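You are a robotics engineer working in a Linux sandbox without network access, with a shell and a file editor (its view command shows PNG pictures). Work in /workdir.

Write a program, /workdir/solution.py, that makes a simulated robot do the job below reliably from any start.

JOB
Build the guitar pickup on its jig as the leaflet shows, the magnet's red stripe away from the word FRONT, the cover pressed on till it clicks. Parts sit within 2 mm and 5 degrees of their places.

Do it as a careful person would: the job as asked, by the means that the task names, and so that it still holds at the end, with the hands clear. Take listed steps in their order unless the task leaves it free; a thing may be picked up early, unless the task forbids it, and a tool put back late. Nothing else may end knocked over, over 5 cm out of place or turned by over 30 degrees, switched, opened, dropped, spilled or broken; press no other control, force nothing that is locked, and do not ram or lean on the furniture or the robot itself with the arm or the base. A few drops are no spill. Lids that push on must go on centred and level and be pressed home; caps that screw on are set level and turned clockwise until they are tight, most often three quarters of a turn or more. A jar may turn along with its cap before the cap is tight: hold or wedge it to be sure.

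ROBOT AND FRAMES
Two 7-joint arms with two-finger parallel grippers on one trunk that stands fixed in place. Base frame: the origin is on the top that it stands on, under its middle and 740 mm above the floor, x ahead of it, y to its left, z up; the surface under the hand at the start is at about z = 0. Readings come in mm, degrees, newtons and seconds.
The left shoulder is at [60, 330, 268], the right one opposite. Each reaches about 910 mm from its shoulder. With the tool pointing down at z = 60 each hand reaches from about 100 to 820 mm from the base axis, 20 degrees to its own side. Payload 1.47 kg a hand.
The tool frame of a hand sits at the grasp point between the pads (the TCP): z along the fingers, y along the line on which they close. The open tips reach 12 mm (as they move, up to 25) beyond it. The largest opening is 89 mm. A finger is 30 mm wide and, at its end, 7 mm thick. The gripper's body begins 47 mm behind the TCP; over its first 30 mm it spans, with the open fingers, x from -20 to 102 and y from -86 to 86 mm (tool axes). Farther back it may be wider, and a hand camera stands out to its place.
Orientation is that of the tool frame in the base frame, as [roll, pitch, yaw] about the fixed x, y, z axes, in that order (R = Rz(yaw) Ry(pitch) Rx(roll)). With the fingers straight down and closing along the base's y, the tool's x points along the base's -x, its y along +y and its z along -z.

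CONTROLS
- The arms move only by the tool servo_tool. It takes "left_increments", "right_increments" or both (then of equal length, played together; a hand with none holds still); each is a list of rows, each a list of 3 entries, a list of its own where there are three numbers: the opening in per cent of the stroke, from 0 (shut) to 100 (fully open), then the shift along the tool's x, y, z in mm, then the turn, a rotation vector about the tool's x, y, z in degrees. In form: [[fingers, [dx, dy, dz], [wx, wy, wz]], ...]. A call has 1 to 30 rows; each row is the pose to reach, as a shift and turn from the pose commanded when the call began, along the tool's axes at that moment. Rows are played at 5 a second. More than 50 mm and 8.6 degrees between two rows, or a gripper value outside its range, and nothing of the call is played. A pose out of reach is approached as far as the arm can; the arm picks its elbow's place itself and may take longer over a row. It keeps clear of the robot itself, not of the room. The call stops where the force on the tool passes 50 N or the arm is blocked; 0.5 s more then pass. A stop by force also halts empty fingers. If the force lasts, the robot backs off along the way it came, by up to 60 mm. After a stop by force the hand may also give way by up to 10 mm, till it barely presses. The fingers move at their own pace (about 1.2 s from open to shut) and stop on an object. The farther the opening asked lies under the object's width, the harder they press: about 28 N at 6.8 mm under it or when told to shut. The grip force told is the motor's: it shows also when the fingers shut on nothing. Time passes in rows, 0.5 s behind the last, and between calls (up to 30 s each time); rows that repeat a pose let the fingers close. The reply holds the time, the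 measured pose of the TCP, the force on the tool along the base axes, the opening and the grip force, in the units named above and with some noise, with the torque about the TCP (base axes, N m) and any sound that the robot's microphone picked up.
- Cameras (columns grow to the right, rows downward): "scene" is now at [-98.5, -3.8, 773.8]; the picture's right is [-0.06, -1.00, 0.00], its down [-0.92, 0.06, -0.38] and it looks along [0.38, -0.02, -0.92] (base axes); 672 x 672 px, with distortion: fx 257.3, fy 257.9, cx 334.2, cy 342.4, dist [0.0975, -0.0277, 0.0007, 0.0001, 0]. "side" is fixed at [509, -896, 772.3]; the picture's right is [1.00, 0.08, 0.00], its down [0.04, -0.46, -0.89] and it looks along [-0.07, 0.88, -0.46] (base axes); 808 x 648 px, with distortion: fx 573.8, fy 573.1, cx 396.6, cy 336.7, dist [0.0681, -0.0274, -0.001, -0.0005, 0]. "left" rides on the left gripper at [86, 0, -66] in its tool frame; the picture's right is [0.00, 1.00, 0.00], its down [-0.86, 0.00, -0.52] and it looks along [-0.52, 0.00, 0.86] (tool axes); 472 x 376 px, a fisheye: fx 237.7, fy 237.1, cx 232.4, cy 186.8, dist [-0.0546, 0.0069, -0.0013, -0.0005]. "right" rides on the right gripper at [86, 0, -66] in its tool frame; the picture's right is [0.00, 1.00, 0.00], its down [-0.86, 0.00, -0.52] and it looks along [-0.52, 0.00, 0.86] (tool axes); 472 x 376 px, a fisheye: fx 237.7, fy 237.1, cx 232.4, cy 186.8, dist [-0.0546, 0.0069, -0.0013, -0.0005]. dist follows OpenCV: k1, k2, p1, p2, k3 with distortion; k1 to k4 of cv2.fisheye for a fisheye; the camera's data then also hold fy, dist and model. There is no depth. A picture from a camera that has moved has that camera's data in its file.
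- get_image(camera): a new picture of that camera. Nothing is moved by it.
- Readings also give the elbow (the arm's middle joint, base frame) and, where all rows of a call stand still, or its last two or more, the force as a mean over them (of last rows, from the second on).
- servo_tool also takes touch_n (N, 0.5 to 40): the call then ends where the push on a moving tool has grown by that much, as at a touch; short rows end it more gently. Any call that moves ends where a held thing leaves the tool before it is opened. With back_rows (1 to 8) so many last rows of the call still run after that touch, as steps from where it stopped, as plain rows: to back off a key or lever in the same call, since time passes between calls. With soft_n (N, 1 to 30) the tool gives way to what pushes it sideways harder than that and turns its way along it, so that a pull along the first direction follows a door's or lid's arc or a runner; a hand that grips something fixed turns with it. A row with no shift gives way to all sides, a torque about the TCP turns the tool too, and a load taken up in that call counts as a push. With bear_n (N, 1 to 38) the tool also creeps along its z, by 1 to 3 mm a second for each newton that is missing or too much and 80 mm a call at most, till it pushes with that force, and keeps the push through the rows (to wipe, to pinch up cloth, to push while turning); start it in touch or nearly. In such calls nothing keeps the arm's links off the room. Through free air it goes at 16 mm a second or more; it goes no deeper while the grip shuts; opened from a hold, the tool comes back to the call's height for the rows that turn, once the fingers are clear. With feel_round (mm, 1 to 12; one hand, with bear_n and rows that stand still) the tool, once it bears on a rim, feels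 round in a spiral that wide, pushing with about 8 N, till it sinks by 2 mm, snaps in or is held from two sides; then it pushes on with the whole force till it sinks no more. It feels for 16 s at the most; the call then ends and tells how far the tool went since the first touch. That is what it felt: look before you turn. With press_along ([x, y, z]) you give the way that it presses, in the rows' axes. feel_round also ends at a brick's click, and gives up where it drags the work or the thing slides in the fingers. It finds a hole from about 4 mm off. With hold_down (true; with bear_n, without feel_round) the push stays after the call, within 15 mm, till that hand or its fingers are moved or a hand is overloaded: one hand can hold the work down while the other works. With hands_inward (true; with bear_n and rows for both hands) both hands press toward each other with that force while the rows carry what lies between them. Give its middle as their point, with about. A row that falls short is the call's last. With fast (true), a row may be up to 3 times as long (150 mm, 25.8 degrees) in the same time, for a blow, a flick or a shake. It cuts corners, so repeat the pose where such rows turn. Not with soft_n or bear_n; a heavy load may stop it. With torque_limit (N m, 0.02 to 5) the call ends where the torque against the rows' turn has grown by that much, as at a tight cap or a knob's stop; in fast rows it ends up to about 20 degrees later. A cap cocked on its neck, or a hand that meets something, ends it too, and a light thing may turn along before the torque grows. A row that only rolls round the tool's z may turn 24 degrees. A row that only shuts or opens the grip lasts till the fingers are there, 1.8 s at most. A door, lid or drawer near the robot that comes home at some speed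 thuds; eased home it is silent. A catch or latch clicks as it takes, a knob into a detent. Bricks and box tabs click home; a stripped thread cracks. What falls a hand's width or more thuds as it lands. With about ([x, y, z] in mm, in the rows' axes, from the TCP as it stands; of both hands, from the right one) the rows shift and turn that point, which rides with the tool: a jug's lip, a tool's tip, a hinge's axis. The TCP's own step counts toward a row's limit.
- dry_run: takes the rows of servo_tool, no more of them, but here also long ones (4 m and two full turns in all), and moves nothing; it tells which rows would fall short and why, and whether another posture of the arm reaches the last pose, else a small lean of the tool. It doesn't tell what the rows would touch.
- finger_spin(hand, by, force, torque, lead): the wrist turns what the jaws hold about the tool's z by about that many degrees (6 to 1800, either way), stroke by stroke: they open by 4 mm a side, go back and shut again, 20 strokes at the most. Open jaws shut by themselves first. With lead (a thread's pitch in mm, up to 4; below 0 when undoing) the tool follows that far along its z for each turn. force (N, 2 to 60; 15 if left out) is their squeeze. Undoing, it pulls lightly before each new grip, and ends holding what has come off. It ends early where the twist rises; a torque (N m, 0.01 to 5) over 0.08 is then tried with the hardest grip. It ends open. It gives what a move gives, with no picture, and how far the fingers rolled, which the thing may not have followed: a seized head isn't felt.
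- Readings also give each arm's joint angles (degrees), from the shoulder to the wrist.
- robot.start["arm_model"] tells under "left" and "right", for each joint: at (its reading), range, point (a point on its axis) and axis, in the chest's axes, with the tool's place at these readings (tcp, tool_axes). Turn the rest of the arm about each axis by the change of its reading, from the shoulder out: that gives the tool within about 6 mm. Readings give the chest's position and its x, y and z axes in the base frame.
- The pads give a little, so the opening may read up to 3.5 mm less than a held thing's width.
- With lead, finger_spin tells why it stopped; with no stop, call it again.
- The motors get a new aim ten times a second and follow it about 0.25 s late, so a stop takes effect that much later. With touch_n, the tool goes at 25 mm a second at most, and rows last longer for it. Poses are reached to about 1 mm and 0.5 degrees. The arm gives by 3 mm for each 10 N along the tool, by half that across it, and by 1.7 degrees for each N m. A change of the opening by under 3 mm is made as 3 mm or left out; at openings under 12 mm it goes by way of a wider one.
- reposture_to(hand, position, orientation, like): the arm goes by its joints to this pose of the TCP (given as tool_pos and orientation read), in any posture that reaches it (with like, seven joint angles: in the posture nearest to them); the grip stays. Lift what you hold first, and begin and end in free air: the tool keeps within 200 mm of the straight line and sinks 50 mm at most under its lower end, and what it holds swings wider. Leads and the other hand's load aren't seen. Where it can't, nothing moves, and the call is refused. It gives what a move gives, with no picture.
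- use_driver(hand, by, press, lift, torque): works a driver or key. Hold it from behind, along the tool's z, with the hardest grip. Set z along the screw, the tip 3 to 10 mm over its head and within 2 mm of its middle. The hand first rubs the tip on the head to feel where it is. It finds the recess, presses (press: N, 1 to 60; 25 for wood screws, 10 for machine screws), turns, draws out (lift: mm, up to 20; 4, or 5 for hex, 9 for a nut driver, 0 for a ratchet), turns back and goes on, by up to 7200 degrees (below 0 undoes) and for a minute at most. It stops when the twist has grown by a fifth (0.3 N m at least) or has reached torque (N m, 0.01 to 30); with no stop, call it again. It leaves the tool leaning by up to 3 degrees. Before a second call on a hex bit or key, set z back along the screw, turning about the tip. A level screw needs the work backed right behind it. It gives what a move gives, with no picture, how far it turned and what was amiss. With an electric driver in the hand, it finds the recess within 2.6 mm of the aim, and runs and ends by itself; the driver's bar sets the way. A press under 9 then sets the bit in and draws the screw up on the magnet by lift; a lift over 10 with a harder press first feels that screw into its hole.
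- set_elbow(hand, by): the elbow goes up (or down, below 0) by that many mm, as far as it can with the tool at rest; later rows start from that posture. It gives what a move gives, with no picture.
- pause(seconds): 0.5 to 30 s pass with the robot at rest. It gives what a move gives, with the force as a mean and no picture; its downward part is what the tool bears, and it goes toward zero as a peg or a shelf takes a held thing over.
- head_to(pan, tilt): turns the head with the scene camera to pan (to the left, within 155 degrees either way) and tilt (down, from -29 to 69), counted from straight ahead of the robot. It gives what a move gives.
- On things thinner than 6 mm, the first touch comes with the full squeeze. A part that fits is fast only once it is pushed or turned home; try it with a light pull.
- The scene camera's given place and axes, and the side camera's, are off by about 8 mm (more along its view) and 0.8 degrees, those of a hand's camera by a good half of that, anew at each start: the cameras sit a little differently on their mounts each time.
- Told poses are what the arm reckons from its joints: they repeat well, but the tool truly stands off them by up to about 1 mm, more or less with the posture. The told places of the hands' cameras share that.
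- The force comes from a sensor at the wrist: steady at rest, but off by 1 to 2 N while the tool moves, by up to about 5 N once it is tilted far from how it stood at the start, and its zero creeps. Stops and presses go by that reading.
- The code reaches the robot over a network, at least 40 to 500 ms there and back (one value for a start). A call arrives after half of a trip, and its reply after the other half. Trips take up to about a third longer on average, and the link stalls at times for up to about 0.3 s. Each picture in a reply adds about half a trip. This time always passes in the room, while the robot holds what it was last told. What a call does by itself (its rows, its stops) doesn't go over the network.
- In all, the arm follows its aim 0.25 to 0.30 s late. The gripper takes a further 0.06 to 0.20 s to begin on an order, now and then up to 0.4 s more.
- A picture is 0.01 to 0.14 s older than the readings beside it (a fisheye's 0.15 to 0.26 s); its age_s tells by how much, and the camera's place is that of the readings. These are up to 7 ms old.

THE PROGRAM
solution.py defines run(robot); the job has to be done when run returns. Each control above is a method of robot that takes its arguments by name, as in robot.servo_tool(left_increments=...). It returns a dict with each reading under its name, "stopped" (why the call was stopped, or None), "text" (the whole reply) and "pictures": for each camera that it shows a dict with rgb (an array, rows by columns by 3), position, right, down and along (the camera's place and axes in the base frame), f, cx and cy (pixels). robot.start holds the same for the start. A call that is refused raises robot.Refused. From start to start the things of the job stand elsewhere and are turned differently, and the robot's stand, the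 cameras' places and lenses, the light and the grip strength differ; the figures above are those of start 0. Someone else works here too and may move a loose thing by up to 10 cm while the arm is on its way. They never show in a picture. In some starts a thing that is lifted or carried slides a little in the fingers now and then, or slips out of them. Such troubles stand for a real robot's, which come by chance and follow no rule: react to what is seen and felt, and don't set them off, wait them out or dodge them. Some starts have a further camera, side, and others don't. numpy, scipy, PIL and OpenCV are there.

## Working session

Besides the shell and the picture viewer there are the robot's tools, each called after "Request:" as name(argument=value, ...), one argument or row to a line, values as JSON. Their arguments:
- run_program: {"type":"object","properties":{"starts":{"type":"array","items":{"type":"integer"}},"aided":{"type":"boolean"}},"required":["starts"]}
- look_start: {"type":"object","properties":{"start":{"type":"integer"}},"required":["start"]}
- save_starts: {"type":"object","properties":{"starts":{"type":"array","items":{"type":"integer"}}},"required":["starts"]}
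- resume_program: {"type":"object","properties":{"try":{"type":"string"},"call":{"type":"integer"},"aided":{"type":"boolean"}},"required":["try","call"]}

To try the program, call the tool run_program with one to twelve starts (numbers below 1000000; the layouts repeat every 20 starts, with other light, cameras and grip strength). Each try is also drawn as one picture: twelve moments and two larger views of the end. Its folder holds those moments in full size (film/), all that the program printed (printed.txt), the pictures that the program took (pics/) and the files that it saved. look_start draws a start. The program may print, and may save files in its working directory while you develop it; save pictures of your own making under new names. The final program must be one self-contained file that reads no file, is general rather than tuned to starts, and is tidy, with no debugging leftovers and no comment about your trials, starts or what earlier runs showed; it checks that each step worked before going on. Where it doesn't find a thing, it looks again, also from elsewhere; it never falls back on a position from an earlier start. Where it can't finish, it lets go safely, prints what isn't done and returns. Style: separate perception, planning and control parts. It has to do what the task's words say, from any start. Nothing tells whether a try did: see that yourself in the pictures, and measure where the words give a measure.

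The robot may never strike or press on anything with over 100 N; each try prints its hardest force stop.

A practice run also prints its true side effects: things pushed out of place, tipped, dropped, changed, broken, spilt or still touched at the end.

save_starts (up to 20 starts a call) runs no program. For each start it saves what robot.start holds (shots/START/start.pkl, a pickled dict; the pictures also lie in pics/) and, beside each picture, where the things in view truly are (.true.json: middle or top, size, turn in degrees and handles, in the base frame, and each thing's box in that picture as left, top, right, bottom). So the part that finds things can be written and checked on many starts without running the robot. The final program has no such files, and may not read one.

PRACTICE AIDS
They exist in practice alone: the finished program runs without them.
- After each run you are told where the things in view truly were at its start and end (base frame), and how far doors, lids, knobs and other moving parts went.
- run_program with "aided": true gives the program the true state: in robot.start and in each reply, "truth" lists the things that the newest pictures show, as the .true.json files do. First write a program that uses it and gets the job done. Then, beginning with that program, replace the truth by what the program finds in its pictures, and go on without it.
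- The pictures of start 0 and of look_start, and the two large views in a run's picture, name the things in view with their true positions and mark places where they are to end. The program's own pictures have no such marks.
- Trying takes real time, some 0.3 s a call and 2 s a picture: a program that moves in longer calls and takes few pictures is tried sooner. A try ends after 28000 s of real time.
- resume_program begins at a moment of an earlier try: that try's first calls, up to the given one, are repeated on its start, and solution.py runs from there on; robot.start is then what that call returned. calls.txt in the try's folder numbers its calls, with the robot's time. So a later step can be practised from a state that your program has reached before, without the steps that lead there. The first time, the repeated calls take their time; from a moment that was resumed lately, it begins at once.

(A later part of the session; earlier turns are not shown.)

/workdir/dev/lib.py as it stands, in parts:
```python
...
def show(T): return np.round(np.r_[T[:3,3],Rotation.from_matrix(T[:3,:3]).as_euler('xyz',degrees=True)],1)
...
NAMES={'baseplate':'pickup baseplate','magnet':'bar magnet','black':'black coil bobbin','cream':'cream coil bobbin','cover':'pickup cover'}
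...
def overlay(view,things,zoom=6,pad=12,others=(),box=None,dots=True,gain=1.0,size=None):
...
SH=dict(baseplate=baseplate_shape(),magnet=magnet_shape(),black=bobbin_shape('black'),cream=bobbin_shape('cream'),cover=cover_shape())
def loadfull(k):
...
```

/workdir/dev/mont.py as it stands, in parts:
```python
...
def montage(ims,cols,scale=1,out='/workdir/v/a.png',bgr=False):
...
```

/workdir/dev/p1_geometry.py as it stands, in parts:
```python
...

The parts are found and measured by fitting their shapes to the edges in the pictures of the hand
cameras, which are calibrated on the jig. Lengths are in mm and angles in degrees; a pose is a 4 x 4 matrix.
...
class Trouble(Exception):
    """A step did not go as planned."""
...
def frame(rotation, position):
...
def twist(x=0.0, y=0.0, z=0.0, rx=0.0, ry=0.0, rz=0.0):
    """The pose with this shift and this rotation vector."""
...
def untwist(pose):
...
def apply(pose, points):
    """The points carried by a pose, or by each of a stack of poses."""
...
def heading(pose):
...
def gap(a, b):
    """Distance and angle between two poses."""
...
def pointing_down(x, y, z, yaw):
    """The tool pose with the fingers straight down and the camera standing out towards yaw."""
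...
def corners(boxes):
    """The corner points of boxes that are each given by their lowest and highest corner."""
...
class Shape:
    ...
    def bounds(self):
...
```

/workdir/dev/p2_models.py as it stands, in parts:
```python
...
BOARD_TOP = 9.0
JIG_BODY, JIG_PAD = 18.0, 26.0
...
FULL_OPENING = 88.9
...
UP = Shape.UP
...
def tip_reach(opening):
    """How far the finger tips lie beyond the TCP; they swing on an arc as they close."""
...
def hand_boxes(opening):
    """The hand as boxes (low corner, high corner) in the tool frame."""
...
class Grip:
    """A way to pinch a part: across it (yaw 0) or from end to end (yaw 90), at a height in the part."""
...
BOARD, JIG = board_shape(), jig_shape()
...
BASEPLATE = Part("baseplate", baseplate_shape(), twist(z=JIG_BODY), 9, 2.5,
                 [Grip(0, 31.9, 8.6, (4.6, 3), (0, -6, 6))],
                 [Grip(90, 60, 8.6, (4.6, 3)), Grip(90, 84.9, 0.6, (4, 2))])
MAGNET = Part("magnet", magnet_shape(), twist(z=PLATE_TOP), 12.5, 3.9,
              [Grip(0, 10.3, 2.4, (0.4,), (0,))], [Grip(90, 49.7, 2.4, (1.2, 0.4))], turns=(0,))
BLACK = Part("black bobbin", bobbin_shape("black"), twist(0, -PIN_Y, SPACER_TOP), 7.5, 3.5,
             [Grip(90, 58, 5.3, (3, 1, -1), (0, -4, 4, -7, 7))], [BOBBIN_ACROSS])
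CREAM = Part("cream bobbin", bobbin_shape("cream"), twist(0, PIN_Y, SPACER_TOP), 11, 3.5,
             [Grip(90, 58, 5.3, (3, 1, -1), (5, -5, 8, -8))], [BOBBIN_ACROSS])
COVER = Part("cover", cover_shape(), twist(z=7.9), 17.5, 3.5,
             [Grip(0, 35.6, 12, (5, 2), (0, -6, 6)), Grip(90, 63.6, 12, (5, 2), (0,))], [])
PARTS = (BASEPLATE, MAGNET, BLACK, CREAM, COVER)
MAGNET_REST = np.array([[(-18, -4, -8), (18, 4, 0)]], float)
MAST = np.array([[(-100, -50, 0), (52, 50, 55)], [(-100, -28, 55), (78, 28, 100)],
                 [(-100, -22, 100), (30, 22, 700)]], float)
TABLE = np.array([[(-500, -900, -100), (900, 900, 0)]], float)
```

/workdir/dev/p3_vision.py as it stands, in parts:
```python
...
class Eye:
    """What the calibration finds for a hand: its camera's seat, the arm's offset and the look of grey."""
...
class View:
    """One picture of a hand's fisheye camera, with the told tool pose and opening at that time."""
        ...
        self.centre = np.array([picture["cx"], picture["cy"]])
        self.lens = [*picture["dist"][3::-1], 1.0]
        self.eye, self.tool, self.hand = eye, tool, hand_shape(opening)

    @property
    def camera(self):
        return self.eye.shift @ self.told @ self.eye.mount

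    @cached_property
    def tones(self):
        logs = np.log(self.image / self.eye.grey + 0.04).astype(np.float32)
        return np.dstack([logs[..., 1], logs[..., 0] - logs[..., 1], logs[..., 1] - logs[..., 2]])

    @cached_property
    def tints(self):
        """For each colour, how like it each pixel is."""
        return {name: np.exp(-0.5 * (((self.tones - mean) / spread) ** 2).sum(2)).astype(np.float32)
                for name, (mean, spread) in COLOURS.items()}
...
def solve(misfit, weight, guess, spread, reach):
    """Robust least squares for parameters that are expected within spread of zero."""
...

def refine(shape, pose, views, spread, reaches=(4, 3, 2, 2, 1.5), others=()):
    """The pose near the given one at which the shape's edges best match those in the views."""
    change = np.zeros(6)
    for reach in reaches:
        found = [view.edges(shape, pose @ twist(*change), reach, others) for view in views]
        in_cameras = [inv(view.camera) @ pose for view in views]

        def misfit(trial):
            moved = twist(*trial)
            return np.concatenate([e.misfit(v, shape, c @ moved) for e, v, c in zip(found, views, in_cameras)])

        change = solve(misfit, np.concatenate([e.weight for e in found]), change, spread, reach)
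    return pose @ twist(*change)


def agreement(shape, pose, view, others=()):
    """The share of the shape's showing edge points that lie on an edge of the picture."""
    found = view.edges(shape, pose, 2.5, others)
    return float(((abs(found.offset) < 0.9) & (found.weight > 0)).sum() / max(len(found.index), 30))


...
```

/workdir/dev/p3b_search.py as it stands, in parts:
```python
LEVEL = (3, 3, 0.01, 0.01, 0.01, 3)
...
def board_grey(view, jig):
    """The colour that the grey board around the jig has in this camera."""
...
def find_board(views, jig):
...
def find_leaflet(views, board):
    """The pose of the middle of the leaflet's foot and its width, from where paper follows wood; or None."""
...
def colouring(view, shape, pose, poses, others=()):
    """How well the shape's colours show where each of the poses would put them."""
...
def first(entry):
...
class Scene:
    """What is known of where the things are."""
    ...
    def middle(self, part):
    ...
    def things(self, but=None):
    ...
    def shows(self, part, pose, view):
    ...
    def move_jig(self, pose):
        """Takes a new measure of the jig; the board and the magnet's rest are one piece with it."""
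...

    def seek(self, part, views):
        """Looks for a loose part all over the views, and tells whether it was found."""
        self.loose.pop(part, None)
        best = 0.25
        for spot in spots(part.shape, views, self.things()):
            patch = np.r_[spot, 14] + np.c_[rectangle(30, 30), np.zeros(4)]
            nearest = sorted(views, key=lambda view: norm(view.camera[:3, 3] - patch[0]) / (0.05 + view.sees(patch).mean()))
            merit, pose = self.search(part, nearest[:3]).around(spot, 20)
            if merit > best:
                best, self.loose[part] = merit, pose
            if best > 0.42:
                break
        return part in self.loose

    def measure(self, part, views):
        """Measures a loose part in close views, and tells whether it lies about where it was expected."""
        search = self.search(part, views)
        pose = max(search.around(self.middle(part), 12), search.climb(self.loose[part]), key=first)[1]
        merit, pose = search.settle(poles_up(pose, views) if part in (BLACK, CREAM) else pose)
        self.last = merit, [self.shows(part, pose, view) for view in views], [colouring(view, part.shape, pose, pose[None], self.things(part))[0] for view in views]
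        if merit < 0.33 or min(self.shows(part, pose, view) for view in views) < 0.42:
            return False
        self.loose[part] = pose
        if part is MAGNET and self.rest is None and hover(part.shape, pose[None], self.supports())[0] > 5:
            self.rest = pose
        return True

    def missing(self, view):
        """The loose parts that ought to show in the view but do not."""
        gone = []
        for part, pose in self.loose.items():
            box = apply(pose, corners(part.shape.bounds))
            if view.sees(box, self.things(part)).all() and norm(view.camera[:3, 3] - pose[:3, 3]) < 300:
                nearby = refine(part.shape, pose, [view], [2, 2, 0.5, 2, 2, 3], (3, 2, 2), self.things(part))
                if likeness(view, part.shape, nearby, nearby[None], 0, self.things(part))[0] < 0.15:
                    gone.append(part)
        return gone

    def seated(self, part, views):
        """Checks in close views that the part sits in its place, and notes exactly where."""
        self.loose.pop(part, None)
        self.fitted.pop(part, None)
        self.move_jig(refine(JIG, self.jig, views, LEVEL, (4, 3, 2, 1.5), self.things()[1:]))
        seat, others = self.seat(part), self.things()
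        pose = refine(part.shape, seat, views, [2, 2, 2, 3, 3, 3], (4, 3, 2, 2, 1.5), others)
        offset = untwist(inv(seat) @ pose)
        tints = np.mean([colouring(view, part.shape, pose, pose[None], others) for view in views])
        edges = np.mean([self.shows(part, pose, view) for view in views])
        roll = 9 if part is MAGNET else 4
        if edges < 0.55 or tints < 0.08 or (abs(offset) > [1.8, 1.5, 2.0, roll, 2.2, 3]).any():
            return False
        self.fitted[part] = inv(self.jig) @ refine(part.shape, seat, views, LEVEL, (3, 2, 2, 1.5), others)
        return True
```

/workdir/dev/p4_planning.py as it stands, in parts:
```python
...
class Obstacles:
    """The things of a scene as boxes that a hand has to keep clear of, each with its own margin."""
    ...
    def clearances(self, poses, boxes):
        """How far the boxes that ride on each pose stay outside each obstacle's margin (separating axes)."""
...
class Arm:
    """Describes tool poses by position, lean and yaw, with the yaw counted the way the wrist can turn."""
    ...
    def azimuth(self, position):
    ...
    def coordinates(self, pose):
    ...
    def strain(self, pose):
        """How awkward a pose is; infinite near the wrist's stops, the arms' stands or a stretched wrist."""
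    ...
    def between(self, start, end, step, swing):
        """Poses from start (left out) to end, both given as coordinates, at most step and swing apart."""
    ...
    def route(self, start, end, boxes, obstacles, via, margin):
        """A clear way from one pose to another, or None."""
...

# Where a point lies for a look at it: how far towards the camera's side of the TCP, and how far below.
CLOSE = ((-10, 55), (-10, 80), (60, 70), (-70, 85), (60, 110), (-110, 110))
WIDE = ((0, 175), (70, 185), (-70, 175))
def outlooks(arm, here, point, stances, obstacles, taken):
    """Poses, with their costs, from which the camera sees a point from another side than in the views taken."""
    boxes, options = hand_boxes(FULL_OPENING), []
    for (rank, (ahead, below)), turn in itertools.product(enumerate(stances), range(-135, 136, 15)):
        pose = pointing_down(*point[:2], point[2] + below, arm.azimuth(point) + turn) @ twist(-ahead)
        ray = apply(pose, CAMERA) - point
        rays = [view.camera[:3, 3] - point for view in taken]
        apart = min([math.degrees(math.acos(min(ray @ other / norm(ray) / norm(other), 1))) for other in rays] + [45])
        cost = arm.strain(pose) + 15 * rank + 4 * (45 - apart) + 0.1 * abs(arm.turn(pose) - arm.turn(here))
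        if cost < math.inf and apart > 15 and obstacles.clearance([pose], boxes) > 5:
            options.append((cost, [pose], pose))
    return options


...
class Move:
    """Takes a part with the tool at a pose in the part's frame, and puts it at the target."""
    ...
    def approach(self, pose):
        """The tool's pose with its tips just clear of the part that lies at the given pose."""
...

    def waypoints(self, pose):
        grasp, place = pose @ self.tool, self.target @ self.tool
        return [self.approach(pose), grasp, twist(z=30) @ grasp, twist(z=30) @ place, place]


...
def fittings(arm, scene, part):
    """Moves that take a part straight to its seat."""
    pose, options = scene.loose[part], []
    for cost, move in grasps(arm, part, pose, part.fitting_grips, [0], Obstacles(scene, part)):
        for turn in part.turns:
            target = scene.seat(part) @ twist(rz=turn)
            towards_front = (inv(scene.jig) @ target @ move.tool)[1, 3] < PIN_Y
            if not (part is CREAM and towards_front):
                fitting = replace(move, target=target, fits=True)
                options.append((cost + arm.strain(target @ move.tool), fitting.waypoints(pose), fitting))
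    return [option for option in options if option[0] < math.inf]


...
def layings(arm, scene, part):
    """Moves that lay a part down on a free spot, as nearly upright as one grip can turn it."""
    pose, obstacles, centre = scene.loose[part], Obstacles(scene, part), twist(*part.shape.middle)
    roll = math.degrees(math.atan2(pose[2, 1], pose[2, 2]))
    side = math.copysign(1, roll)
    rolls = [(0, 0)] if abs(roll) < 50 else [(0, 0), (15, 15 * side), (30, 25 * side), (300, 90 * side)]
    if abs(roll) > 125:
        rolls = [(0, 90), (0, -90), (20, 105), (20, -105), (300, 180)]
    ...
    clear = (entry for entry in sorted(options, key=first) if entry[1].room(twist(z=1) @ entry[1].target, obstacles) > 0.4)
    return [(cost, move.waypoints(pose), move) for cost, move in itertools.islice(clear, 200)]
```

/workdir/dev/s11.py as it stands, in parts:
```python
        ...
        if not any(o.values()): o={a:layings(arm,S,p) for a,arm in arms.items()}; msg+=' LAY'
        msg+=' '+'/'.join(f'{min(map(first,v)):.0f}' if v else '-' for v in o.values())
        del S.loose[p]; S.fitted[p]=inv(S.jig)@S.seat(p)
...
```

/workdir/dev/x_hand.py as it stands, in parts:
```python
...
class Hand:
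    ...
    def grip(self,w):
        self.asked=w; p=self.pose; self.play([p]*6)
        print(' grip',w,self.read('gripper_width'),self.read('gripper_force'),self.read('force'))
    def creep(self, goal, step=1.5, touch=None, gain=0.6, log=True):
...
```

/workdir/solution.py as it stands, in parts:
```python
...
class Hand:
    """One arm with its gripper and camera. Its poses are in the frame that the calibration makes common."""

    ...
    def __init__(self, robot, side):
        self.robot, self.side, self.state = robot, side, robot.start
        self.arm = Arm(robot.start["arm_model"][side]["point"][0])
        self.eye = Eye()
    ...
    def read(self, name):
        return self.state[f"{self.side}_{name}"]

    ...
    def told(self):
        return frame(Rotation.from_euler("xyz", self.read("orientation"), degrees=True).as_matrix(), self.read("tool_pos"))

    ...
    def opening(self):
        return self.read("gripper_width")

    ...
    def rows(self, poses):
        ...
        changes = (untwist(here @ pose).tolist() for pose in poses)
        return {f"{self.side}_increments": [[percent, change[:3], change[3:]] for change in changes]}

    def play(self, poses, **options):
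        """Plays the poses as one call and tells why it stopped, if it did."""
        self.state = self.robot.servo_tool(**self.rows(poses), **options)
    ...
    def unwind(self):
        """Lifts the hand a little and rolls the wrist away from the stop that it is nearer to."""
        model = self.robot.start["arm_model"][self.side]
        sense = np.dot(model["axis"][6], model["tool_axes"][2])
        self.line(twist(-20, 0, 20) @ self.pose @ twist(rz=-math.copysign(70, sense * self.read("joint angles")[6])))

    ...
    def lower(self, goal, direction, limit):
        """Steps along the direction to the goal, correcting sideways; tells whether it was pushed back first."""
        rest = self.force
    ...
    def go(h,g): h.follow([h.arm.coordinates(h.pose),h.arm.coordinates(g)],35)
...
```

View /workdir/v/a.png

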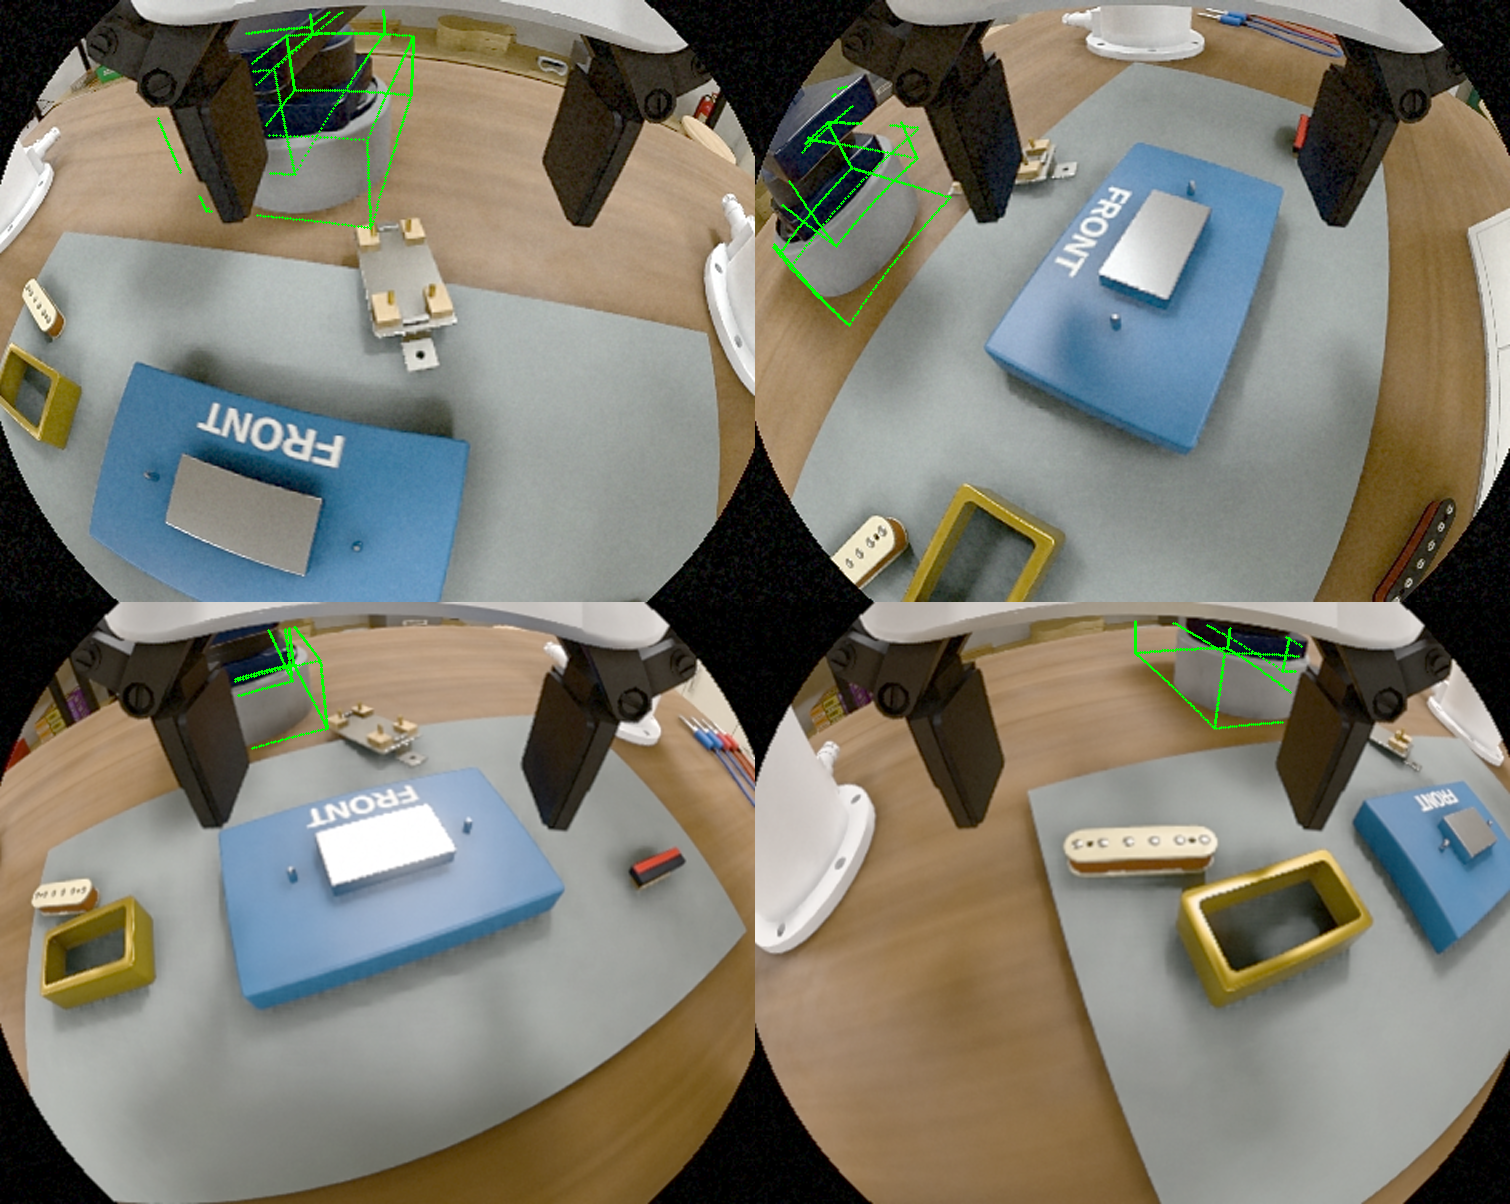

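```bash
cd /workdir/dev; export OMP_NUM_THREADS=1 OPENBLAS_NUM_THREADS=1; python - <<'EOF'
s=open('p2_models.py').read()
s=s.replace('''[Grip(0, 31.9, 8.6, (4.6, 3), (0, -6, 6))],
                 [Grip(90, 60''','''[Grip(0, 31.9, 8.6, (4.6, 3), (0, -6, 6, -12, 12))],
                 [Grip(90, 60''')
s=s.replace('''MAST = np.array([[(-100, -50, 0), (52, 50, 55)], [(-100, -28, 55), (78, 28, 100)],
                 [(-100, -22, 100), (30, 22, 700)]], float)''','''MAST = np.array([[(-100, -25, 0), (52, 25, 55)], [(-100, -43, 0), (44, 43, 55)], [(-100, -51, 0), (25, 51, 55)],
                 [(-100, -28, 55), (78, 28, 100)], [(-100, -22, 100), (30, 22, 700)]], float)''')
open('p2_models.py','w').write(s)

s=open('p3_vision.py').read()
a=s.index('def refine('); b=s.index('def agreement')
s=s[:a]+'''def refine(shape, pose, views, spread, reaches=(4, 3, 2, 2, 1.5), others=(), axes=None):
    """The pose near the given one at which the shape's edges best match those in the views.

    The spread tells how far it may shift and turn along its own axes, or along those of another pose.
    """
    pivot = pose if axes is None else frame(axes[:3, :3], apply(pose, shape.middle))
    local, change = inv(pivot) @ pose, np.zeros(6)
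    for reach in reaches:
        found = [view.edges(shape, pivot @ twist(*change) @ local, reach, others) for view in views]
        in_cameras = [inv(view.camera) @ pivot for view in views]

        def misfit(trial):
            moved = twist(*trial) @ local
            return np.concatenate([e.misfit(v, shape, c @ moved) for e, v, c in zip(found, views, in_cameras)])

        change = solve(misfit, np.concatenate([e.weight for e in found]), change, spread, reach)
    return pivot @ twist(*change) @ local


'''+s[b:]
open('p3_vision.py','w').write(s)

s=open('p3b_search.py').read()
s=s.replace('''        self.last = merit, [self.shows(part, pose, view) for view in views], [colouring(view, part.shape, pose, pose[None], self.things(part))[0] for view in views]
        if merit < 0.33 or min(self.shows(part, pose, view) for view in views) < 0.42:
            return False
''','''        edges = [self.shows(part, pose, view) for view in views]
        if merit < 0.28 or np.mean(edges) < 0.56 or min(edges) < 0.35:
            return False
''')
s=s.replace('''    def missing(self, view):''','''    def confirm(self, part, view):
        """Corrects a loose part's place on its support from one more view, and tells whether it is still there."""
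        pose = refine(part.shape, self.loose[part], [view], LEVEL, (5, 4, 3, 2, 1.5), self.things(part), twist())
        if self.shows(part, pose, view) < 0.4 or gap(pose, self.loose[part])[0] > 4:
            return False
        self.loose[part] = pose
        return True

    def sight_jig(self, views, others=()):
        self.move_jig(refine(JIG, self.jig, views, LEVEL, (4, 3, 2, 1.5), [*self.things()[1:], *others]))

    def missing(self, view):''')
s=s.replace('''        self.move_jig(refine(JIG, self.jig, views, LEVEL, (4, 3, 2, 1.5), self.things()[1:]))
        seat, others''','''        self.sight_jig(views, [(part.shape, self.seat(part))])
        seat, others''')
s+='''

class Load:
    """A part between the fingers, and its pose in the tool frame as the hand's camera follows it."""

    SIDEWAYS = (2, 1, 0.01, 0.2, 0.5, 3)
    ANY_WAY = (5, 1, 5, 1, 10, 5)

    def __init__(self, part, pose, view):
        self.part, self.pose = part, inv(view.eye.shift @ view.tool) @ pose
        self.pose = self.fit(view, self.SIDEWAYS, (4, 3, 2, 1.5))[1]
        self.unbound = self.fit(view, self.ANY_WAY, (2, 2, 1.5))[1]

    def fit(self, view, spread, reaches, start=None):
        tool = view.eye.shift @ view.tool
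        start = tool @ (self.pose if start is None else start)
        pose = refine(self.part.shape, start, [view], spread, reaches, axes=tool)
        return agreement(self.part.shape, pose, view), inv(tool) @ pose

    def follow(self, view):
        """Notes how the part has slid since the last view; tells whether it was recognised."""
        edges, pose = self.fit(view, self.SIDEWAYS, (3, 2, 1.5))
        shift, turn = gap(pose, self.pose)
        if edges > 0.45 and shift < 0.6 and turn < 1.2:
            return True
        starts = [twist(x, 0, z) @ self.unbound @ twist(0, 0, 0, *self.pose[1, :3] * pitch)
                  for x, z, pitch in itertools.product((-3, 0, 3), (0, 3, 6), (-8, 0, 8))]
        edges, unbound = max((self.fit(view, self.ANY_WAY, (4, 3, 2, 2, 1.5), start) for start in starts), key=first)
        self.pose, self.unbound = unbound @ inv(self.unbound) @ self.pose, unbound
        return edges > 0.45

    @property
    def box(self):
        points = apply(self.pose, corners(self.part.shape.bounds))
        return np.array([[points.min(0), points.max(0)]])
'''
open('p3b_search.py','w').write(s)

s=open('p4_planning.py').read()
s=s.replace('''    boxes, options = hand_boxes(FULL_OPENING), []
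''','''    boxes, options = np.vstack([hand_boxes(opening) for opening in (20, 55, FULL_OPENING)]), []
''')
s=s.replace('''            options.append((cost, [pose], pose))
''','''            options.append(Option(cost, [pose], FULL_OPENING))
''')
s=s.replace('''# Where a point lies for a look''','''@dataclass(order=True)
class Option:
    """Something a hand could do: the poses that it would pass, with its fingers this far open at the first."""
    cost: float
    poses: list = field(compare=False)
    opening: float = field(compare=False)
    move: "Move" = field(compare=False, default=None)

    def resembles(self, other):
        return all(gap(self.poses[k], other.poses[k]) < (30, 0) and gap(self.poses[k], other.poses[k])[1] < 8 for k in (0, -1))


# Where a point lies for a look''')
s=s.replace('''    def waypoints(self, pose):
        grasp, place = pose @ self.tool, self.target @ self.tool
        return [self.approach(pose), grasp, twist(z=30) @ grasp, twist(z=30) @ place, place]
''','''    def option(self, cost, pose):
        grasp, place = pose @ self.tool, self.target @ self.tool
        return Option(cost, [self.approach(pose), grasp, twist(z=30) @ grasp, twist(z=30) @ place, place], self.opening, self)
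''')
s=s.replace('''                options.append((cost + arm.strain(target @ move.tool), fitting.waypoints(pose), fitting))
    return [option for option in options if option[0] < math.inf]''','''                options.append(fitting.option(cost + arm.strain(target @ move.tool), pose))
    return [option for option in options if option.cost < math.inf]''')
s=s.replace('''    return [(cost, move.waypoints(pose), move) for cost, move in itertools.islice(clear, 200)]''','''    return [move.option(cost, pose) for cost, move in itertools.islice(clear, 200)]''')
s=s.replace('''        return all(gap(self.poses[k], other.poses[k]) < (30, 0) and gap(self.poses[k], other.poses[k])[1] < 8 for k in (0, -1))''','''        return (np.array([gap(self.poses[end], other.poses[end]) for end in (0, -1)]) < (20, 8)).all()''')
open('p4_planning.py','w').write(s)
EOF
cat > p5_control.py <<'EOF'


# ======================================================================================== control

class Hand:
    """One arm with its gripper and camera. Its poses are in the frame that the calibration makes common."""

    def __init__(self, robot, side):
        self.robot, self.side, self.state = robot, side, robot.start
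        self.arm = Arm(robot.start["arm_model"][side]["point"][0])
        self.outward = 1 if side == "left" else -1
        self.home = pointing_down(300, 420 * self.outward, 280, -90 * self.outward)
        self.eye, self.asked, self.load, self.heard = Eye(), FULL_OPENING, None, ""

    def read(self, name):
        return self.state[f"{self.side}_{name}"]

    @property
    def told(self):
        return frame(Rotation.from_euler("xyz", self.read("orientation"), degrees=True).as_matrix(), self.read("tool_pos"))

    @property
    def pose(self):
        return self.eye.shift @ self.told

    @property
    def opening(self):
        return self.read("gripper_width")

    @property
    def force(self):
        return np.array(self.read("force"))

    @property
    def at_home(self):
        return gap(self.pose, self.home)[0] < 20

    def holds(self, width):
        return abs(self.opening - width) < 3.5 and self.read("gripper_force") > 5

    def rows(self, poses):
        here, percent = inv(self.pose), float(np.clip(100 * self.asked / FULL_OPENING, 0, 100))
        changes = (untwist(here @ pose).tolist() for pose in poses)
        return {f"{self.side}_increments": [[percent, change[:3], change[3:]] for change in changes]}

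    def play(self, poses, **options):
        """Plays the poses as one call and tells why it stopped, if it did."""
        try:
            self.state = self.robot.servo_tool(**self.rows(poses), **options)
        except self.robot.Refused as refusal:
            raise Trouble(f"the {self.side} arm refused a move: {refusal}") from refusal
        self.heard += str(self.state.get("heard", ""))
        return self.state["stopped"]

    def can_follow(self, way):
        """Asks the robot whether the arm gets along a way."""
        poses = [pose for a, b in zip(way, way[1:]) for pose in self.arm.between(a, b, 200, 50)]
        try:
            return "short" not in self.robot.dry_run(**self.rows(poses[:30]))["text"]
        except self.robot.Refused:
            return False

    def follow(self, way, step=35):
        for start, end in zip(way, way[1:]):
            poses = self.arm.between(start, end, step, 7.5) if norm(end - start) > 1 else []
            for begin in range(0, len(poses), 18):
                chunk = poses[begin:begin + 18]
                stopped = self.play(chunk + chunk[-1:])
                if stopped or gap(self.pose, chunk[-1])[0] > 8:
                    raise Trouble(f"the {self.side} hand did not get through ({stopped})")

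    def line(self, goal, step=8.0, **options):
        """Moves straight to a pose nearby, and tells why it stopped, if it did."""
        start = self.pose
        change = untwist(inv(start) @ goal)
        count = math.ceil(min(max(norm(change[:3]) / step, norm(change[3:]) / 6, 1), 29))
        return self.play([start @ twist(*change * min(k / count, 1)) for k in range(1, count + 2)], **options)

    def unwind(self):
        """Lifts the hand a little and rolls the wrist away from the stop that it is nearer to."""
        model = self.robot.start["arm_model"][self.side]
        sense = np.dot(model["axis"][6], model["tool_axes"][2])
        self.line(twist(-20, 0, 20) @ self.pose @ twist(rz=-math.copysign(70, sense * self.read("joint angles")[6])))

    def grip(self, opening):
        if abs(opening - self.asked) > 0.5:
            self.asked = opening
            self.play([self.pose] * 5)

    def lower(self, goal, direction, limit=3.0):
        """Steps along the direction to the goal, correcting sideways; tells whether it was pushed back first."""
        rest = self.force
        for _ in range(40):
            here = self.pose
            miss = goal[:3, 3] - here[:3, 3]
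            left = miss @ direction
            if left < 0.7:
                return False
            step = 0.45 * (miss - left * direction) + direction * left / max(1, round(left / 1.5 - 0.2))
            turn = 0.45 * untwist(inv(here) @ goal)[3:]
            if self.play([twist(*step) @ here @ twist(0, 0, 0, *turn)]) or (rest - self.force) @ direction > limit:
                return True
        return True

    def look(self):
        picture = self.robot.get_image(camera=self.side)["pictures"][self.side]
        return View(picture, self.eye, self.told, self.opening)


class Builder:
    """Does the job, checking each step and trying again where one has not worked."""

    ATTEMPTS = 10

    def __init__(self, robot):
        self.hands = [Hand(robot, "right"), Hand(robot, "left")]
        self.lead = self.hands[0]
        self.scene, self.clicked = Scene(), False

    # ---- getting about

    def way(self, hand, goal, opening=None):
        boxes = hand_boxes(hand.opening if opening is None else opening)
        boxes, margin = (boxes, 12) if hand.load is None else (np.vstack([boxes, hand.load.box]), 8)
        return hand.arm.route(hand.pose, goal, boxes, Obstacles(self.scene), self.scene.jig[:3, 3], margin)

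    def travel(self, hand, goal):
        way = self.way(hand, goal)
        if way is None:
            raise Trouble(f"there is no clear way for the {hand.side} hand")
        hand.follow(way, 35 if hand.load is None else 15)

    def park(self, hand):
        if not hand.at_home:
            self.travel(hand, hand.home)

    def make_room(self, hand):
        for other in self.hands:
            if other is not hand:
                self.park(other)

    def reach(self, offer):
        """Takes a hand to the start of the best option that it can carry out; returns both, or None."""
        offers = {hand: sorted(offer(hand)) for hand in self.hands}
        able = [hand for hand in self.hands if offers[hand]]
        for hand in sorted(able, key=lambda hand: offers[hand][0].cost + 45 * (hand is not self.lead)):
            self.make_room(hand)
            failed = []
            for option in offers[hand]:
                if len(failed) > 20 or any(option.resembles(other) for other in failed):
                    continue
                way = self.way(hand, option.poses[0], option.opening if option.move else None)
                if way and hand.can_follow(way + [hand.arm.coordinates(pose) for pose in option.poses[1:]]):
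                    if option.move:
                        hand.grip(option.opening)
                    hand.follow(way)
                    hand.grip(option.opening)
                    self.lead = hand
                    return hand, option
                failed.append(option)
        return None

    def look_at(self, point, stances, count):
        """Pictures of a point from several sides."""
        views, obstacles = [], Obstacles(self.scene)
        while len(views) < count and self.reach(lambda hand: outlooks(hand.arm, hand.pose, point, stances, obstacles, views)):
            views.append(self.lead.look())
        return views

    # ---- getting to know the scene

    def find_jig(self):
        """Looks down with both hands, from one place after another, till the jig shows."""
        for hand in self.hands:
            hand.unwind()
        for x, y, z in ((220, 150, 230), (280, 130, 290), (200, 230, 290)):
            for hand in sorted(self.hands, key=lambda hand: hand.pose[1, 3] * hand.outward):
                goal = pointing_down(x, y * hand.outward, z, 180)
                hand.follow([hand.arm.coordinates(hand.pose), hand.arm.coordinates(goal)])
            views = [hand.look() for hand in self.hands]
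            self.scene.jig = find_jig(views)
            if self.scene.jig is not None:
                return views
        raise Trouble("the jig is not to be seen")

    def touch_jig(self, hand):
        """The height of the jig's foot as this arm tells it, from a touch on the pad."""
        tips, jig = tip_reach(20), self.scene.jig
        above = [jig @ pointing_down(0, 0, JIG_PAD + tips + 12, yaw) for yaw in (90, -90)]
        self.travel(hand, min(above, key=lambda pose: hand.arm.strain(pose) + abs(hand.arm.turn(pose) - hand.arm.turn(hand.pose))))
        hand.grip(20)
        start = hand.pose
        if not hand.line(twist(z=-18) @ start, 1.5, touch_n=3):
            raise Trouble("the jig's pad is not where it seems to be")
        height = hand.pose[2, 3] - tips - JIG_PAD
        hand.line(twist(z=10) @ start)
        hand.grip(FULL_OPENING)
        return height

    def calibrate(self, hand, overview):
        """Finds how the hand's camera sits and how the arm is off, from a round of pictures of the jig."""
        self.make_room(hand)
        jig, views = self.scene.jig.copy(), [overview]
        jig[2, 3] = self.touch_jig(hand)
        for turn, back, z in ((135, 10, 82), (90, 0, 190), (45, 10, 82), (-45, 10, 82), (-90, 0, 190), (-135, 10, 82)):
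            yaw = hand.arm.azimuth(jig[:3, 3]) - turn * hand.outward
            self.travel(hand, pointing_down(*jig[:2, 3], z, yaw) @ twist(back))
            views.append(hand.look())
        told = calibrate(JIG, jig, views)
        if hand is self.hands[0]:
            self.scene.move_jig(twist(*told[:2, 3], BOARD_TOP, rz=heading(told)))
        hand.eye.shift = twist(*(self.scene.jig - told)[:3, 3])
        if np.mean([agreement(JIG, self.scene.jig, view) for view in views]) < 0.55:
            raise Trouble(f"the {hand.side} camera's pictures do not agree")
        return [view for view in views if view.tool[2, 3] > 150]

    def survey(self):
        scene, overviews = self.scene, self.find_jig()
        for view in overviews:
            view.calibrate_grey(board_grey(view, scene.jig))
        scene.sight_room(overviews)
        views = [view for hand, overview in zip(self.hands, overviews) for view in self.calibrate(hand, overview)]
        self.lead = self.hands[-1]
        scene.sight_room(views)
        for part in (MAGNET, COVER, CREAM, BASEPLATE, BLACK):
            scene.seek(part, views)

    def find(self, part, near):
        """Looks for a part from higher up, first where it was last, then all round the jig."""
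        views = self.look_at(near, WIDE, 2)
        places = [apply(self.scene.jig, np.array([x, y, 0])) for x, y in ((0, -90), (-150, 0), (0, 120), (150, 0))]
        while not (views and self.scene.seek(part, views)):
            if not places:
                raise Trouble(f"the {part.name} is not to be seen")
            views += self.look_at(places.pop(), WIDE, 2)

    def examine(self, part):
        """Measures a loose part from close by; it and its neighbours are looked for again if they have been moved."""
        scene = self.scene
        for lost in [other for other in PARTS if other not in scene.loose and other not in scene.fitted]:
            self.find(lost, scene.jig[:3, 3])
        for _ in range(4):
            point = scene.middle(part)
            costs = {hand: min([option.cost for option in fittings(hand.arm, scene, part)], default=1000) for hand in self.hands}
            self.lead = min(self.hands, key=lambda hand: costs[hand] + 10 * (hand is not self.lead))
            views = self.look_at(point, CLOSE, 2)
            if len(views) == 2 and scene.measure(part, views):
                for other in scene.missing(views[-1]):
                    if other is not part:
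                        self.find(other, scene.middle(other))
                return
            self.find(part, point)
        raise Trouble(f"the {part.name} cannot be made out")

    # ---- handling the parts

    def take(self, hand, move):
        """Grips the part that the hand stands over, and lifts it."""
        scene, part = self.scene, move.part
        if not scene.confirm(part, hand.look()):
            raise Trouble(f"the {part.name} has been moved")
        pose = scene.loose[part]
        grasp = pose @ move.tool
        if hand.line(grasp @ twist(z=-5), 2.5, touch_n=6):
            raise Trouble(f"the fingers met something above the {part.name}")
        hand.lower(grasp, grasp[:3, 2])
        if gap(hand.pose, grasp)[0] > 2.2:
            raise Trouble(f"the fingers met something beside the {part.name}")
        hand.grip(max(move.width - 8, 0))
        if not hand.holds(move.width):
            raise Trouble(f"the fingers missed the {part.name}")
        hand.load = Load(part, scene.loose.pop(part), hand.look())
        lowest = apply(hand.pose, corners(hand.load.box))[:, 2].min()
        if hand.line(twist(z=max(38 - lowest, part.entry + 4)) @ hand.pose, 4):
            raise Trouble(f"the {part.name} did not come up")

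    def lay(self, hand, target):
        goal = target @ inv(hand.load.pose)
        self.travel(hand, twist(z=25) @ goal)
        if not hand.line(twist(z=8) @ goal, 2.5, touch_n=5):
            hand.lower(twist(z=-4) @ goal, -UP, 2.0)

    def insert(self, hand, move):
        """Lowers the part over its guides; where it stands on them, lifts it and aims a little aside."""
        scene, load, part = self.scene, hand.load, move.part
        turn, above = inv(scene.seat(part)) @ move.target, twist(z=part.entry + 6)
        self.travel(hand, above @ move.target @ inv(load.pose))
        for aside in ((0, 0), (1.3, 0), (-1.3, 0), (0, 1.2), (0, -1.2), (2.5, 0), (-2.5, 0)):
            view = hand.look()
            if not (hand.holds(move.width) and load.follow(view)):
                raise Trouble(f"the {part.name} has slipped")
            scene.sight_jig([view], [(part.shape, hand.pose @ load.pose)])
            target = scene.seat(part) @ turn
            goal = target @ inv(load.pose) @ twist(*aside)
            hand.line(twist(z=part.entry + 4) @ goal)
            hand.lower(twist(z=-2.5) @ goal, -UP)
            if (hand.pose @ load.pose - target)[2, 3] < part.slack:
                return
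            hand.line(above @ hand.pose @ twist() if False else above @ goal, 3)
        raise Trouble(f"the {part.name} does not go in")

    def release(self, hand, opening):
        """Opens the fingers and draws them back; what they held is then expected where it was let go."""
        if hand.load is not None:
            self.scene.loose[hand.load.part], hand.load = hand.pose @ hand.load.pose, None
        hand.grip(opening)
        hand.line(hand.pose @ twist(z=-28), 6)

    def carry_out(self, hand, move):
        origin = self.scene.loose[move.part]
        try:
            self.take(hand, move)
            if move.fits:
                self.insert(hand, move)
            else:
                self.lay(hand, move.target)
        except Trouble:
            if hand.load is not None and hand.holds(move.width):
                self.put_back(hand, origin)
            raise
        finally:
            self.release(hand, move.opening)

    def put_back(self, hand, origin):
        """Sets the load down where it came from or, failing that, straight below."""
        try:
            self.lay(hand, origin)
        except Trouble:
            hand.line(twist(z=-apply(hand.pose, corners(hand.load.box))[:, 2].min()) @ hand.pose, 3, touch_n=4)

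    def start_move(self, part):
        """Takes a hand to the part: to fit it, else to lay it handier, else to take a neighbour out of its way."""
        scene = self.scene
        neighbours = sorted((other for other in scene.loose if other is not part),
                            key=lambda other: norm(scene.middle(other) - scene.middle(part)))
        found = (self.reach(lambda hand: fittings(hand.arm, scene, part)) or
                 self.reach(lambda hand: layings(hand.arm, scene, part)))
        for other in neighbours[:2]:
            if not found and norm(scene.middle(other) - scene.middle(part)) < 90:
                self.examine(other)
                found = self.reach(lambda hand: layings(hand.arm, scene, other))
        if not found:
            raise Trouble(f"the {part.name} lies out of the hands' reach")
        return found[0], found[1].move

    def check(self, part):
        views = self.look_at(apply(self.scene.seat(part), part.shape.middle), CLOSE, 2)
        if not (views and self.scene.seated(part, views)):
            self.scene.loose[part] = self.scene.seat(part)
            raise Trouble(f"the {part.name} does not sit right")

    def press_cover(self):
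        """Presses on the cover's long rims with the finger tips till it clicks."""
        opening = 24
        top = self.scene.pose(COVER) @ twist(z=COVER.shape.bounds[1, 2] + tip_reach(opening))
        poses = [top @ pointing_down(0, 0, 0, yaw) for yaw in (0, 180)]
        found = self.reach(lambda hand: [Option(hand.arm.strain(pose), [twist(z=15) @ pose, pose], opening)
                                         for pose in poses if hand.arm.strain(pose) < math.inf])
        if not found:
            raise Trouble("the cover lies out of the hands' reach")
        hand, (above, on) = found[0], found[1].poses
        hand.line(twist(z=6) @ on)
        hand.lower(twist(z=-2) @ on, -UP)
        hand.heard = ""
        for force in (15, 22, 28, 33, 38):
            hand.play([hand.pose] * 5, bear_n=force)
            self.clicked = self.clicked or "snap" in hand.heard
            if self.clicked:
                break
        hand.line(twist(z=15) @ above, 4)
        self.check(COVER)
        if not self.clicked:
            raise Trouble("the cover has not clicked")

    def fit(self, part):
        for _ in range(self.ATTEMPTS):
            try:
                if part not in self.scene.fitted:
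                    self.examine(part)
                    hand, move = self.start_move(part)
                    self.carry_out(hand, move)
                    if not move.fits:
                        continue
                    self.check(part)
                if part is COVER:
                    self.press_cover()
                return
            except Trouble as trouble:
                print(f"Trying again: {trouble}.")
        raise Trouble(f"the {part.name} could not be fitted")

    def build(self):
        try:
            self.survey()
            for part in PARTS:
                self.fit(part)
        except Trouble as trouble:
            undone = [f"the {part.name} is not fitted" for part in PARTS if part not in self.scene.fitted]
            print(f"Gave up, as {trouble}. Not done: {', '.join(undone + ['the cover is not pressed home'])}.")
        else:
            print("The pickup is built, and its cover has clicked.")
        if self.scene.jig is not None:
            for hand in self.hands:
                self.park(hand)


def run(robot):
    Builder(robot).build()
EOF
python - <<'EOF'
import re
s=open('/workdir/dev/p5_control.py').read()
s=s.replace("hand.line(above @ hand.pose @ twist() if False else above @ goal, 3)","hand.line(twist(z=(above @ goal - hand.pose)[2, 3]) @ hand.pose, 3)")
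s=s.replace("view.calibrate_grey(board_grey(view, scene.jig))","view.balance(board_grey(view, scene.jig))")
open('/workdir/dev/p5_control.py','w').write(s)
s=open('/workdir/dev/p3_vision.py').read()
s=s.replace('''    @cached_property
    def tones(self):''','''    def balance(self, grey):
        """Takes this colour as the camera's grey from now on."""
        self.eye.grey = grey
        vars(self).pop("tones", None)

    @cached_property
    def tones(self):''')
open('/workdir/dev/p3_vision.py','w').write(s)
s=open('/workdir/dev/p3b_search.py').read()
s=s.replace('''    def seek(self, part, views):''','''    def sight_room(self, views):
        self.board = find_board(views, self.jig)
        self.leaflet = find_leaflet(views, self.board) or self.leaflet

    def seek(self, part, views):''')
open('/workdir/dev/p3b_search.py','w').write(s)
EOF
cat > d3.py <<'EOF'

# ---- development logging
import pickle, time as _time, traceback as _tb
np.set_printoptions(suppress=True, precision=2, linewidth=220)
_LOG=dict(shots=[]); _T0=_time.time(); _N=[0]; _STATE=[None]
def _show(T): return np.round(np.r_[T[:3,3],Rotation.from_matrix(T[:3,:3]).as_euler('xyz',degrees=True)],1)
def _p(*a): print(f'[{_N[0]} {_time.time()-_T0:.0f}s]',*a,flush=True)
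def _wrap(cls,name,after=None,before=None):
    f=getattr(cls,name)
    def g(*a,**k):
        if before: before(*a,**k)
        r=f(*a,**k)
        if after: after(r,*a,**k)
        return r
    setattr(cls,name,g)
_NAMES={'baseplate':'pickup baseplate','magnet':'bar magnet','black bobbin':'black coil bobbin','cream bobbin':'cream coil bobbin','cover':'pickup cover'}
def _tr(part):
    for t in (_STATE[0] or []):
        if t['name']==_NAMES[part.name]: return f"true {t['centre']} y{t['yaw']} t{t['tilt']}"
    return ''
def _played(r,h,poses,**k):
    _N[0]+=1
    if r and 'touch_n' not in k or h.state.get('heard'): _p('  play',h.side,'stopped',r,'heard',h.state.get('heard'),_show(h.pose),h.force)
    elif r: _p('  touch',h.side,_show(h.pose),h.force)
    if 'bear_n' in k: _p('  bear',k,_show(h.pose),h.force)
_wrap(Hand,'play',_played)
def _dry(r,h,way):
    _N[0]+=1
    if not r: _p('  dry run fails',h.side,way[-1])
_wrap(Hand,'can_follow',_dry)
def _look(self):
    o=self.robot.get_image(camera=self.side); p=o['pictures'][self.side]; _N[0]+=1; _STATE[0]=o.get('truth')
    v=View(p,self.eye,self.told,self.opening); v.id=len(_LOG['shots'])
    _LOG['shots'].append(dict(p,side=self.side,tool=self.told,opening=self.opening,truth=o.get('truth'),call=_N[0]))
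    return v
Hand.look=_look
def _ids(views): return [v.id for v in views]
def _pose(s,p): return (_show(s.pose(p)),) if p in s.loose or p in s.fitted else ()
_wrap(Scene,'seek',lambda r,s,p,v:_p('seek',p.name,r,_ids(v),*_pose(s,p),_tr(p)))
_wrap(Scene,'measure',lambda r,s,p,v:_p('measure',p.name,r,_ids(v),*_pose(s,p),[round(s.shows(p,s.pose(p),w),2) for w in v],_tr(p)))
_wrap(Scene,'confirm',lambda r,s,p,v:_p('confirm',p.name,r,v.id,*_pose(s,p),round(s.shows(p,s.pose(p),v),2),_tr(p)))
_wrap(Scene,'missing',lambda r,s,v:r and _p('missing',[p.name for p in r],v.id))
_wrap(Scene,'sight_jig',lambda r,s,v,o=():_p('  jig',_ids(v),_show(s.jig)))
_wrap(Scene,'sight_room',lambda r,s,v:_p('room',_show(s.jig),_show(s.board),s.leaflet and (_show(s.leaflet[0]),s.leaflet[1])))
def _seated(r,s,p,v):
    seat=s.seat(p); o=s.things(p); pose=refine(p.shape,seat,v,[2,2,2,3,3,3],(4,3,2,2,1.5),o)
    _p('seated',p.name,r,_ids(v),untwist(inv(seat)@pose),[round(s.shows(p,pose,w),2) for w in v],np.array([colouring(w,p.shape,pose,pose[None],o)[0] for w in v]),_tr(p))
_wrap(Scene,'seated',_seated)
_wrap(Load,'__init__',lambda r,l,p,pose,v:_p('  load',v.id,_show(l.pose),'unbound',_show(l.unbound),'prior',_show(inv(v.eye.shift@v.tool)@pose),round(l.fit(v,l.SIDEWAYS,(1.5,))[0],2)))
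_wrap(Load,'follow',lambda r,l,v:_p('  follow',r,v.id,_show(l.pose),'unbound',_show(l.fit(v,l.ANY_WAY,(3,2,1.5))[1]),'side',_show(l.fit(v,l.SIDEWAYS,(3,2,1.5))[1]),round(l.fit(v,l.SIDEWAYS,(3,2,1.5))[0],2),_tr(l.part)))
_wrap(Builder,'calibrate',lambda r,b,h,o:_p('calibrated',h.side,untwist(h.eye.mount),untwist(h.eye.shift)[:3],h.eye.grey))
_wrap(Builder,'start_move',lambda r,b,p:_p('MOVE',r[0].side,r[1].part.name,'fit' if r[1].fits else 'LAY',_show(r[1].tool),r[1].opening,'to',_show(r[1].target)))
_wrap(Builder,'find',None,lambda b,p,n:_p('find',p.name,n))
_wrap(Builder,'release',None,lambda b,h,o:_p('  release',_show(h.pose@h.load.pose) if h.load else None,h.opening,h.read('gripper_force')))
_wrap(Hand,'lower',lambda r,h,g,d,l=3:_p('  lower',r,untwist(inv(g)@h.pose),h.force,h.opening))
def run(robot):
    b=Builder(robot)
    try: b.build()
    except Exception: print(_tb.format_exc())
    _LOG['eyes']={h.side:(h.eye.mount,h.eye.shift,h.eye.grey) for h in b.hands}
    _LOG['scene']=dict(jig=b.scene.jig,board=b.scene.board,leaflet=b.scene.leaflet,rest=b.scene.rest,fitted={p.name:v for p,v in b.scene.fitted.items()},loose={p.name:v for p,v in b.scene.loose.items()})
    pickle.dump(_LOG,open('log.pkl','wb')); _p('END t',b.lead.state['t'])
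EOF
cat > build.sh <<'EOF'
#!/bin/bash
cd /workdir/dev; cat p1_geometry.py p2_models.py p3_vision.py p3b_search.py p4_planning.py p5_control.py $1 > ../solution.py; python -c "import ast;ast.parse(open('/workdir/solution.py').read())"
EOF
chmod +x build.sh; ./build.sh d3.py
sed -i 's/min(map(first,v))/min(v).cost/' s11.py; python s11.py "(14,2,9)"
```

```text
14 | basep t7 LAY -/107 | magne t0 31/- | black t0 -/0 | cream t0 14/38 | cover t0 0/7 20+31s
 2 | basep t0 LAY 125/94 | magne t0 6/- | black t0 ERR[ 0.47  0.73  1.28  0.2  -0.34 -0.03] 0/6 | cream t0 12/33 | cover t0 0/5 20+32s
 9 | basep t9 15/11 | magne t0 0/- (moved) | black t1 16/18 | cream t0 LAY -/- | cover t0 0/0 33+38s
```

```bash
cd /workdir/dev; export OMP_NUM_THREADS=1 OPENBLAS_NUM_THREADS=1; wc -l ../solution.py; cat > s18.py <<'EOF'
exec(open('/workdir/dev/lib.py').read())
R=pickle.load(open('/workdir/dev/poses.pkl','rb')); PT=dict(zip(SH,PARTS)); arms={'L':Arm((60,330)),'R':Arm((60,-330))}
k=9
D=loadfull(k); S=Scene(); S.jig,S.board=D['jig'],D['board']; S.leaflet=find_leaflet(D['wide'],S.board)
print(show(S.jig),show(S.board),[(n,show(R[k,n])) for n in SH])
for m,p in PT.items(): S.loose[p]=R[k,m]
for p in PARTS[:3]: del S.loose[p]; S.fitted[p]=inv(S.jig)@S.seat(p)
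ob=Obstacles(S,CREAM); pose=S.loose[CREAM]
for g in CREAM.fitting_grips+CREAM.other_grips:
  for d in g.depths:
    mv=Move(CREAM,g.tool(0,d,g.shifts[0]),g.width,g.width+5)
    print(g.yaw,d,ob.clearances([pose@mv.tool],hand_boxes(mv.opening))[0])
vs=[v for v in D['views'] if v.tag==NAMES['cream']]
montage([overlay(v,[(SH['cream'],pose)],size=600,pad=70) for v in vs],2)
EOF
python s18.py
```

```text
1550 ../solution.py
[293.7  89.3   8.5   0.1  -0.2 -90.1] [293.5  89.1  -0.5   0.   -0.  -89.8] [('baseplate', array([156.9,  55.6,   4.5,  -7.3,  -5.7,  50.4])), ('magnet', array([338.5, 229.6,  16.8,   1.7,  -0.3,  90.2])), ('black', array([439.9, -93.8,  -0.1,  -0.8,  -0.6,  85.3])), ('cream', array([ 311.7, -137.2,   -0.2,   -1.3,   -0. ,   24.1])), ('cover', array([281.5, -37.8,   8.2,  -0.5,  -0. ,  16.7]))]
90 3 [  2.64 180.25 186.36 205.36 153.8  199.84  -5.81  55.45  96.   112.15  77.34  95.04  90.7   49.65]
90 1 [  4.64 180.25 186.36 205.36 153.8  199.82  -3.81  55.45  96.   112.15  77.34  95.04  90.7   49.7 ]
90 -1 [  6.64 180.25 186.36 205.36 153.8  199.8   -1.82  55.45  96.   112.15  77.34  95.04  90.7   49.7 ]
0 3.5 [  1.11 185.49 193.49 212.49 164.8  206.57  -5.47  92.07 132.62 100.45 113.95 131.66 128.4   40.67]
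0 2 [  2.61 185.49 193.49 212.49 164.8  206.56  -5.47  92.07 132.62 101.28 113.95 131.66 128.4   42.17]
```

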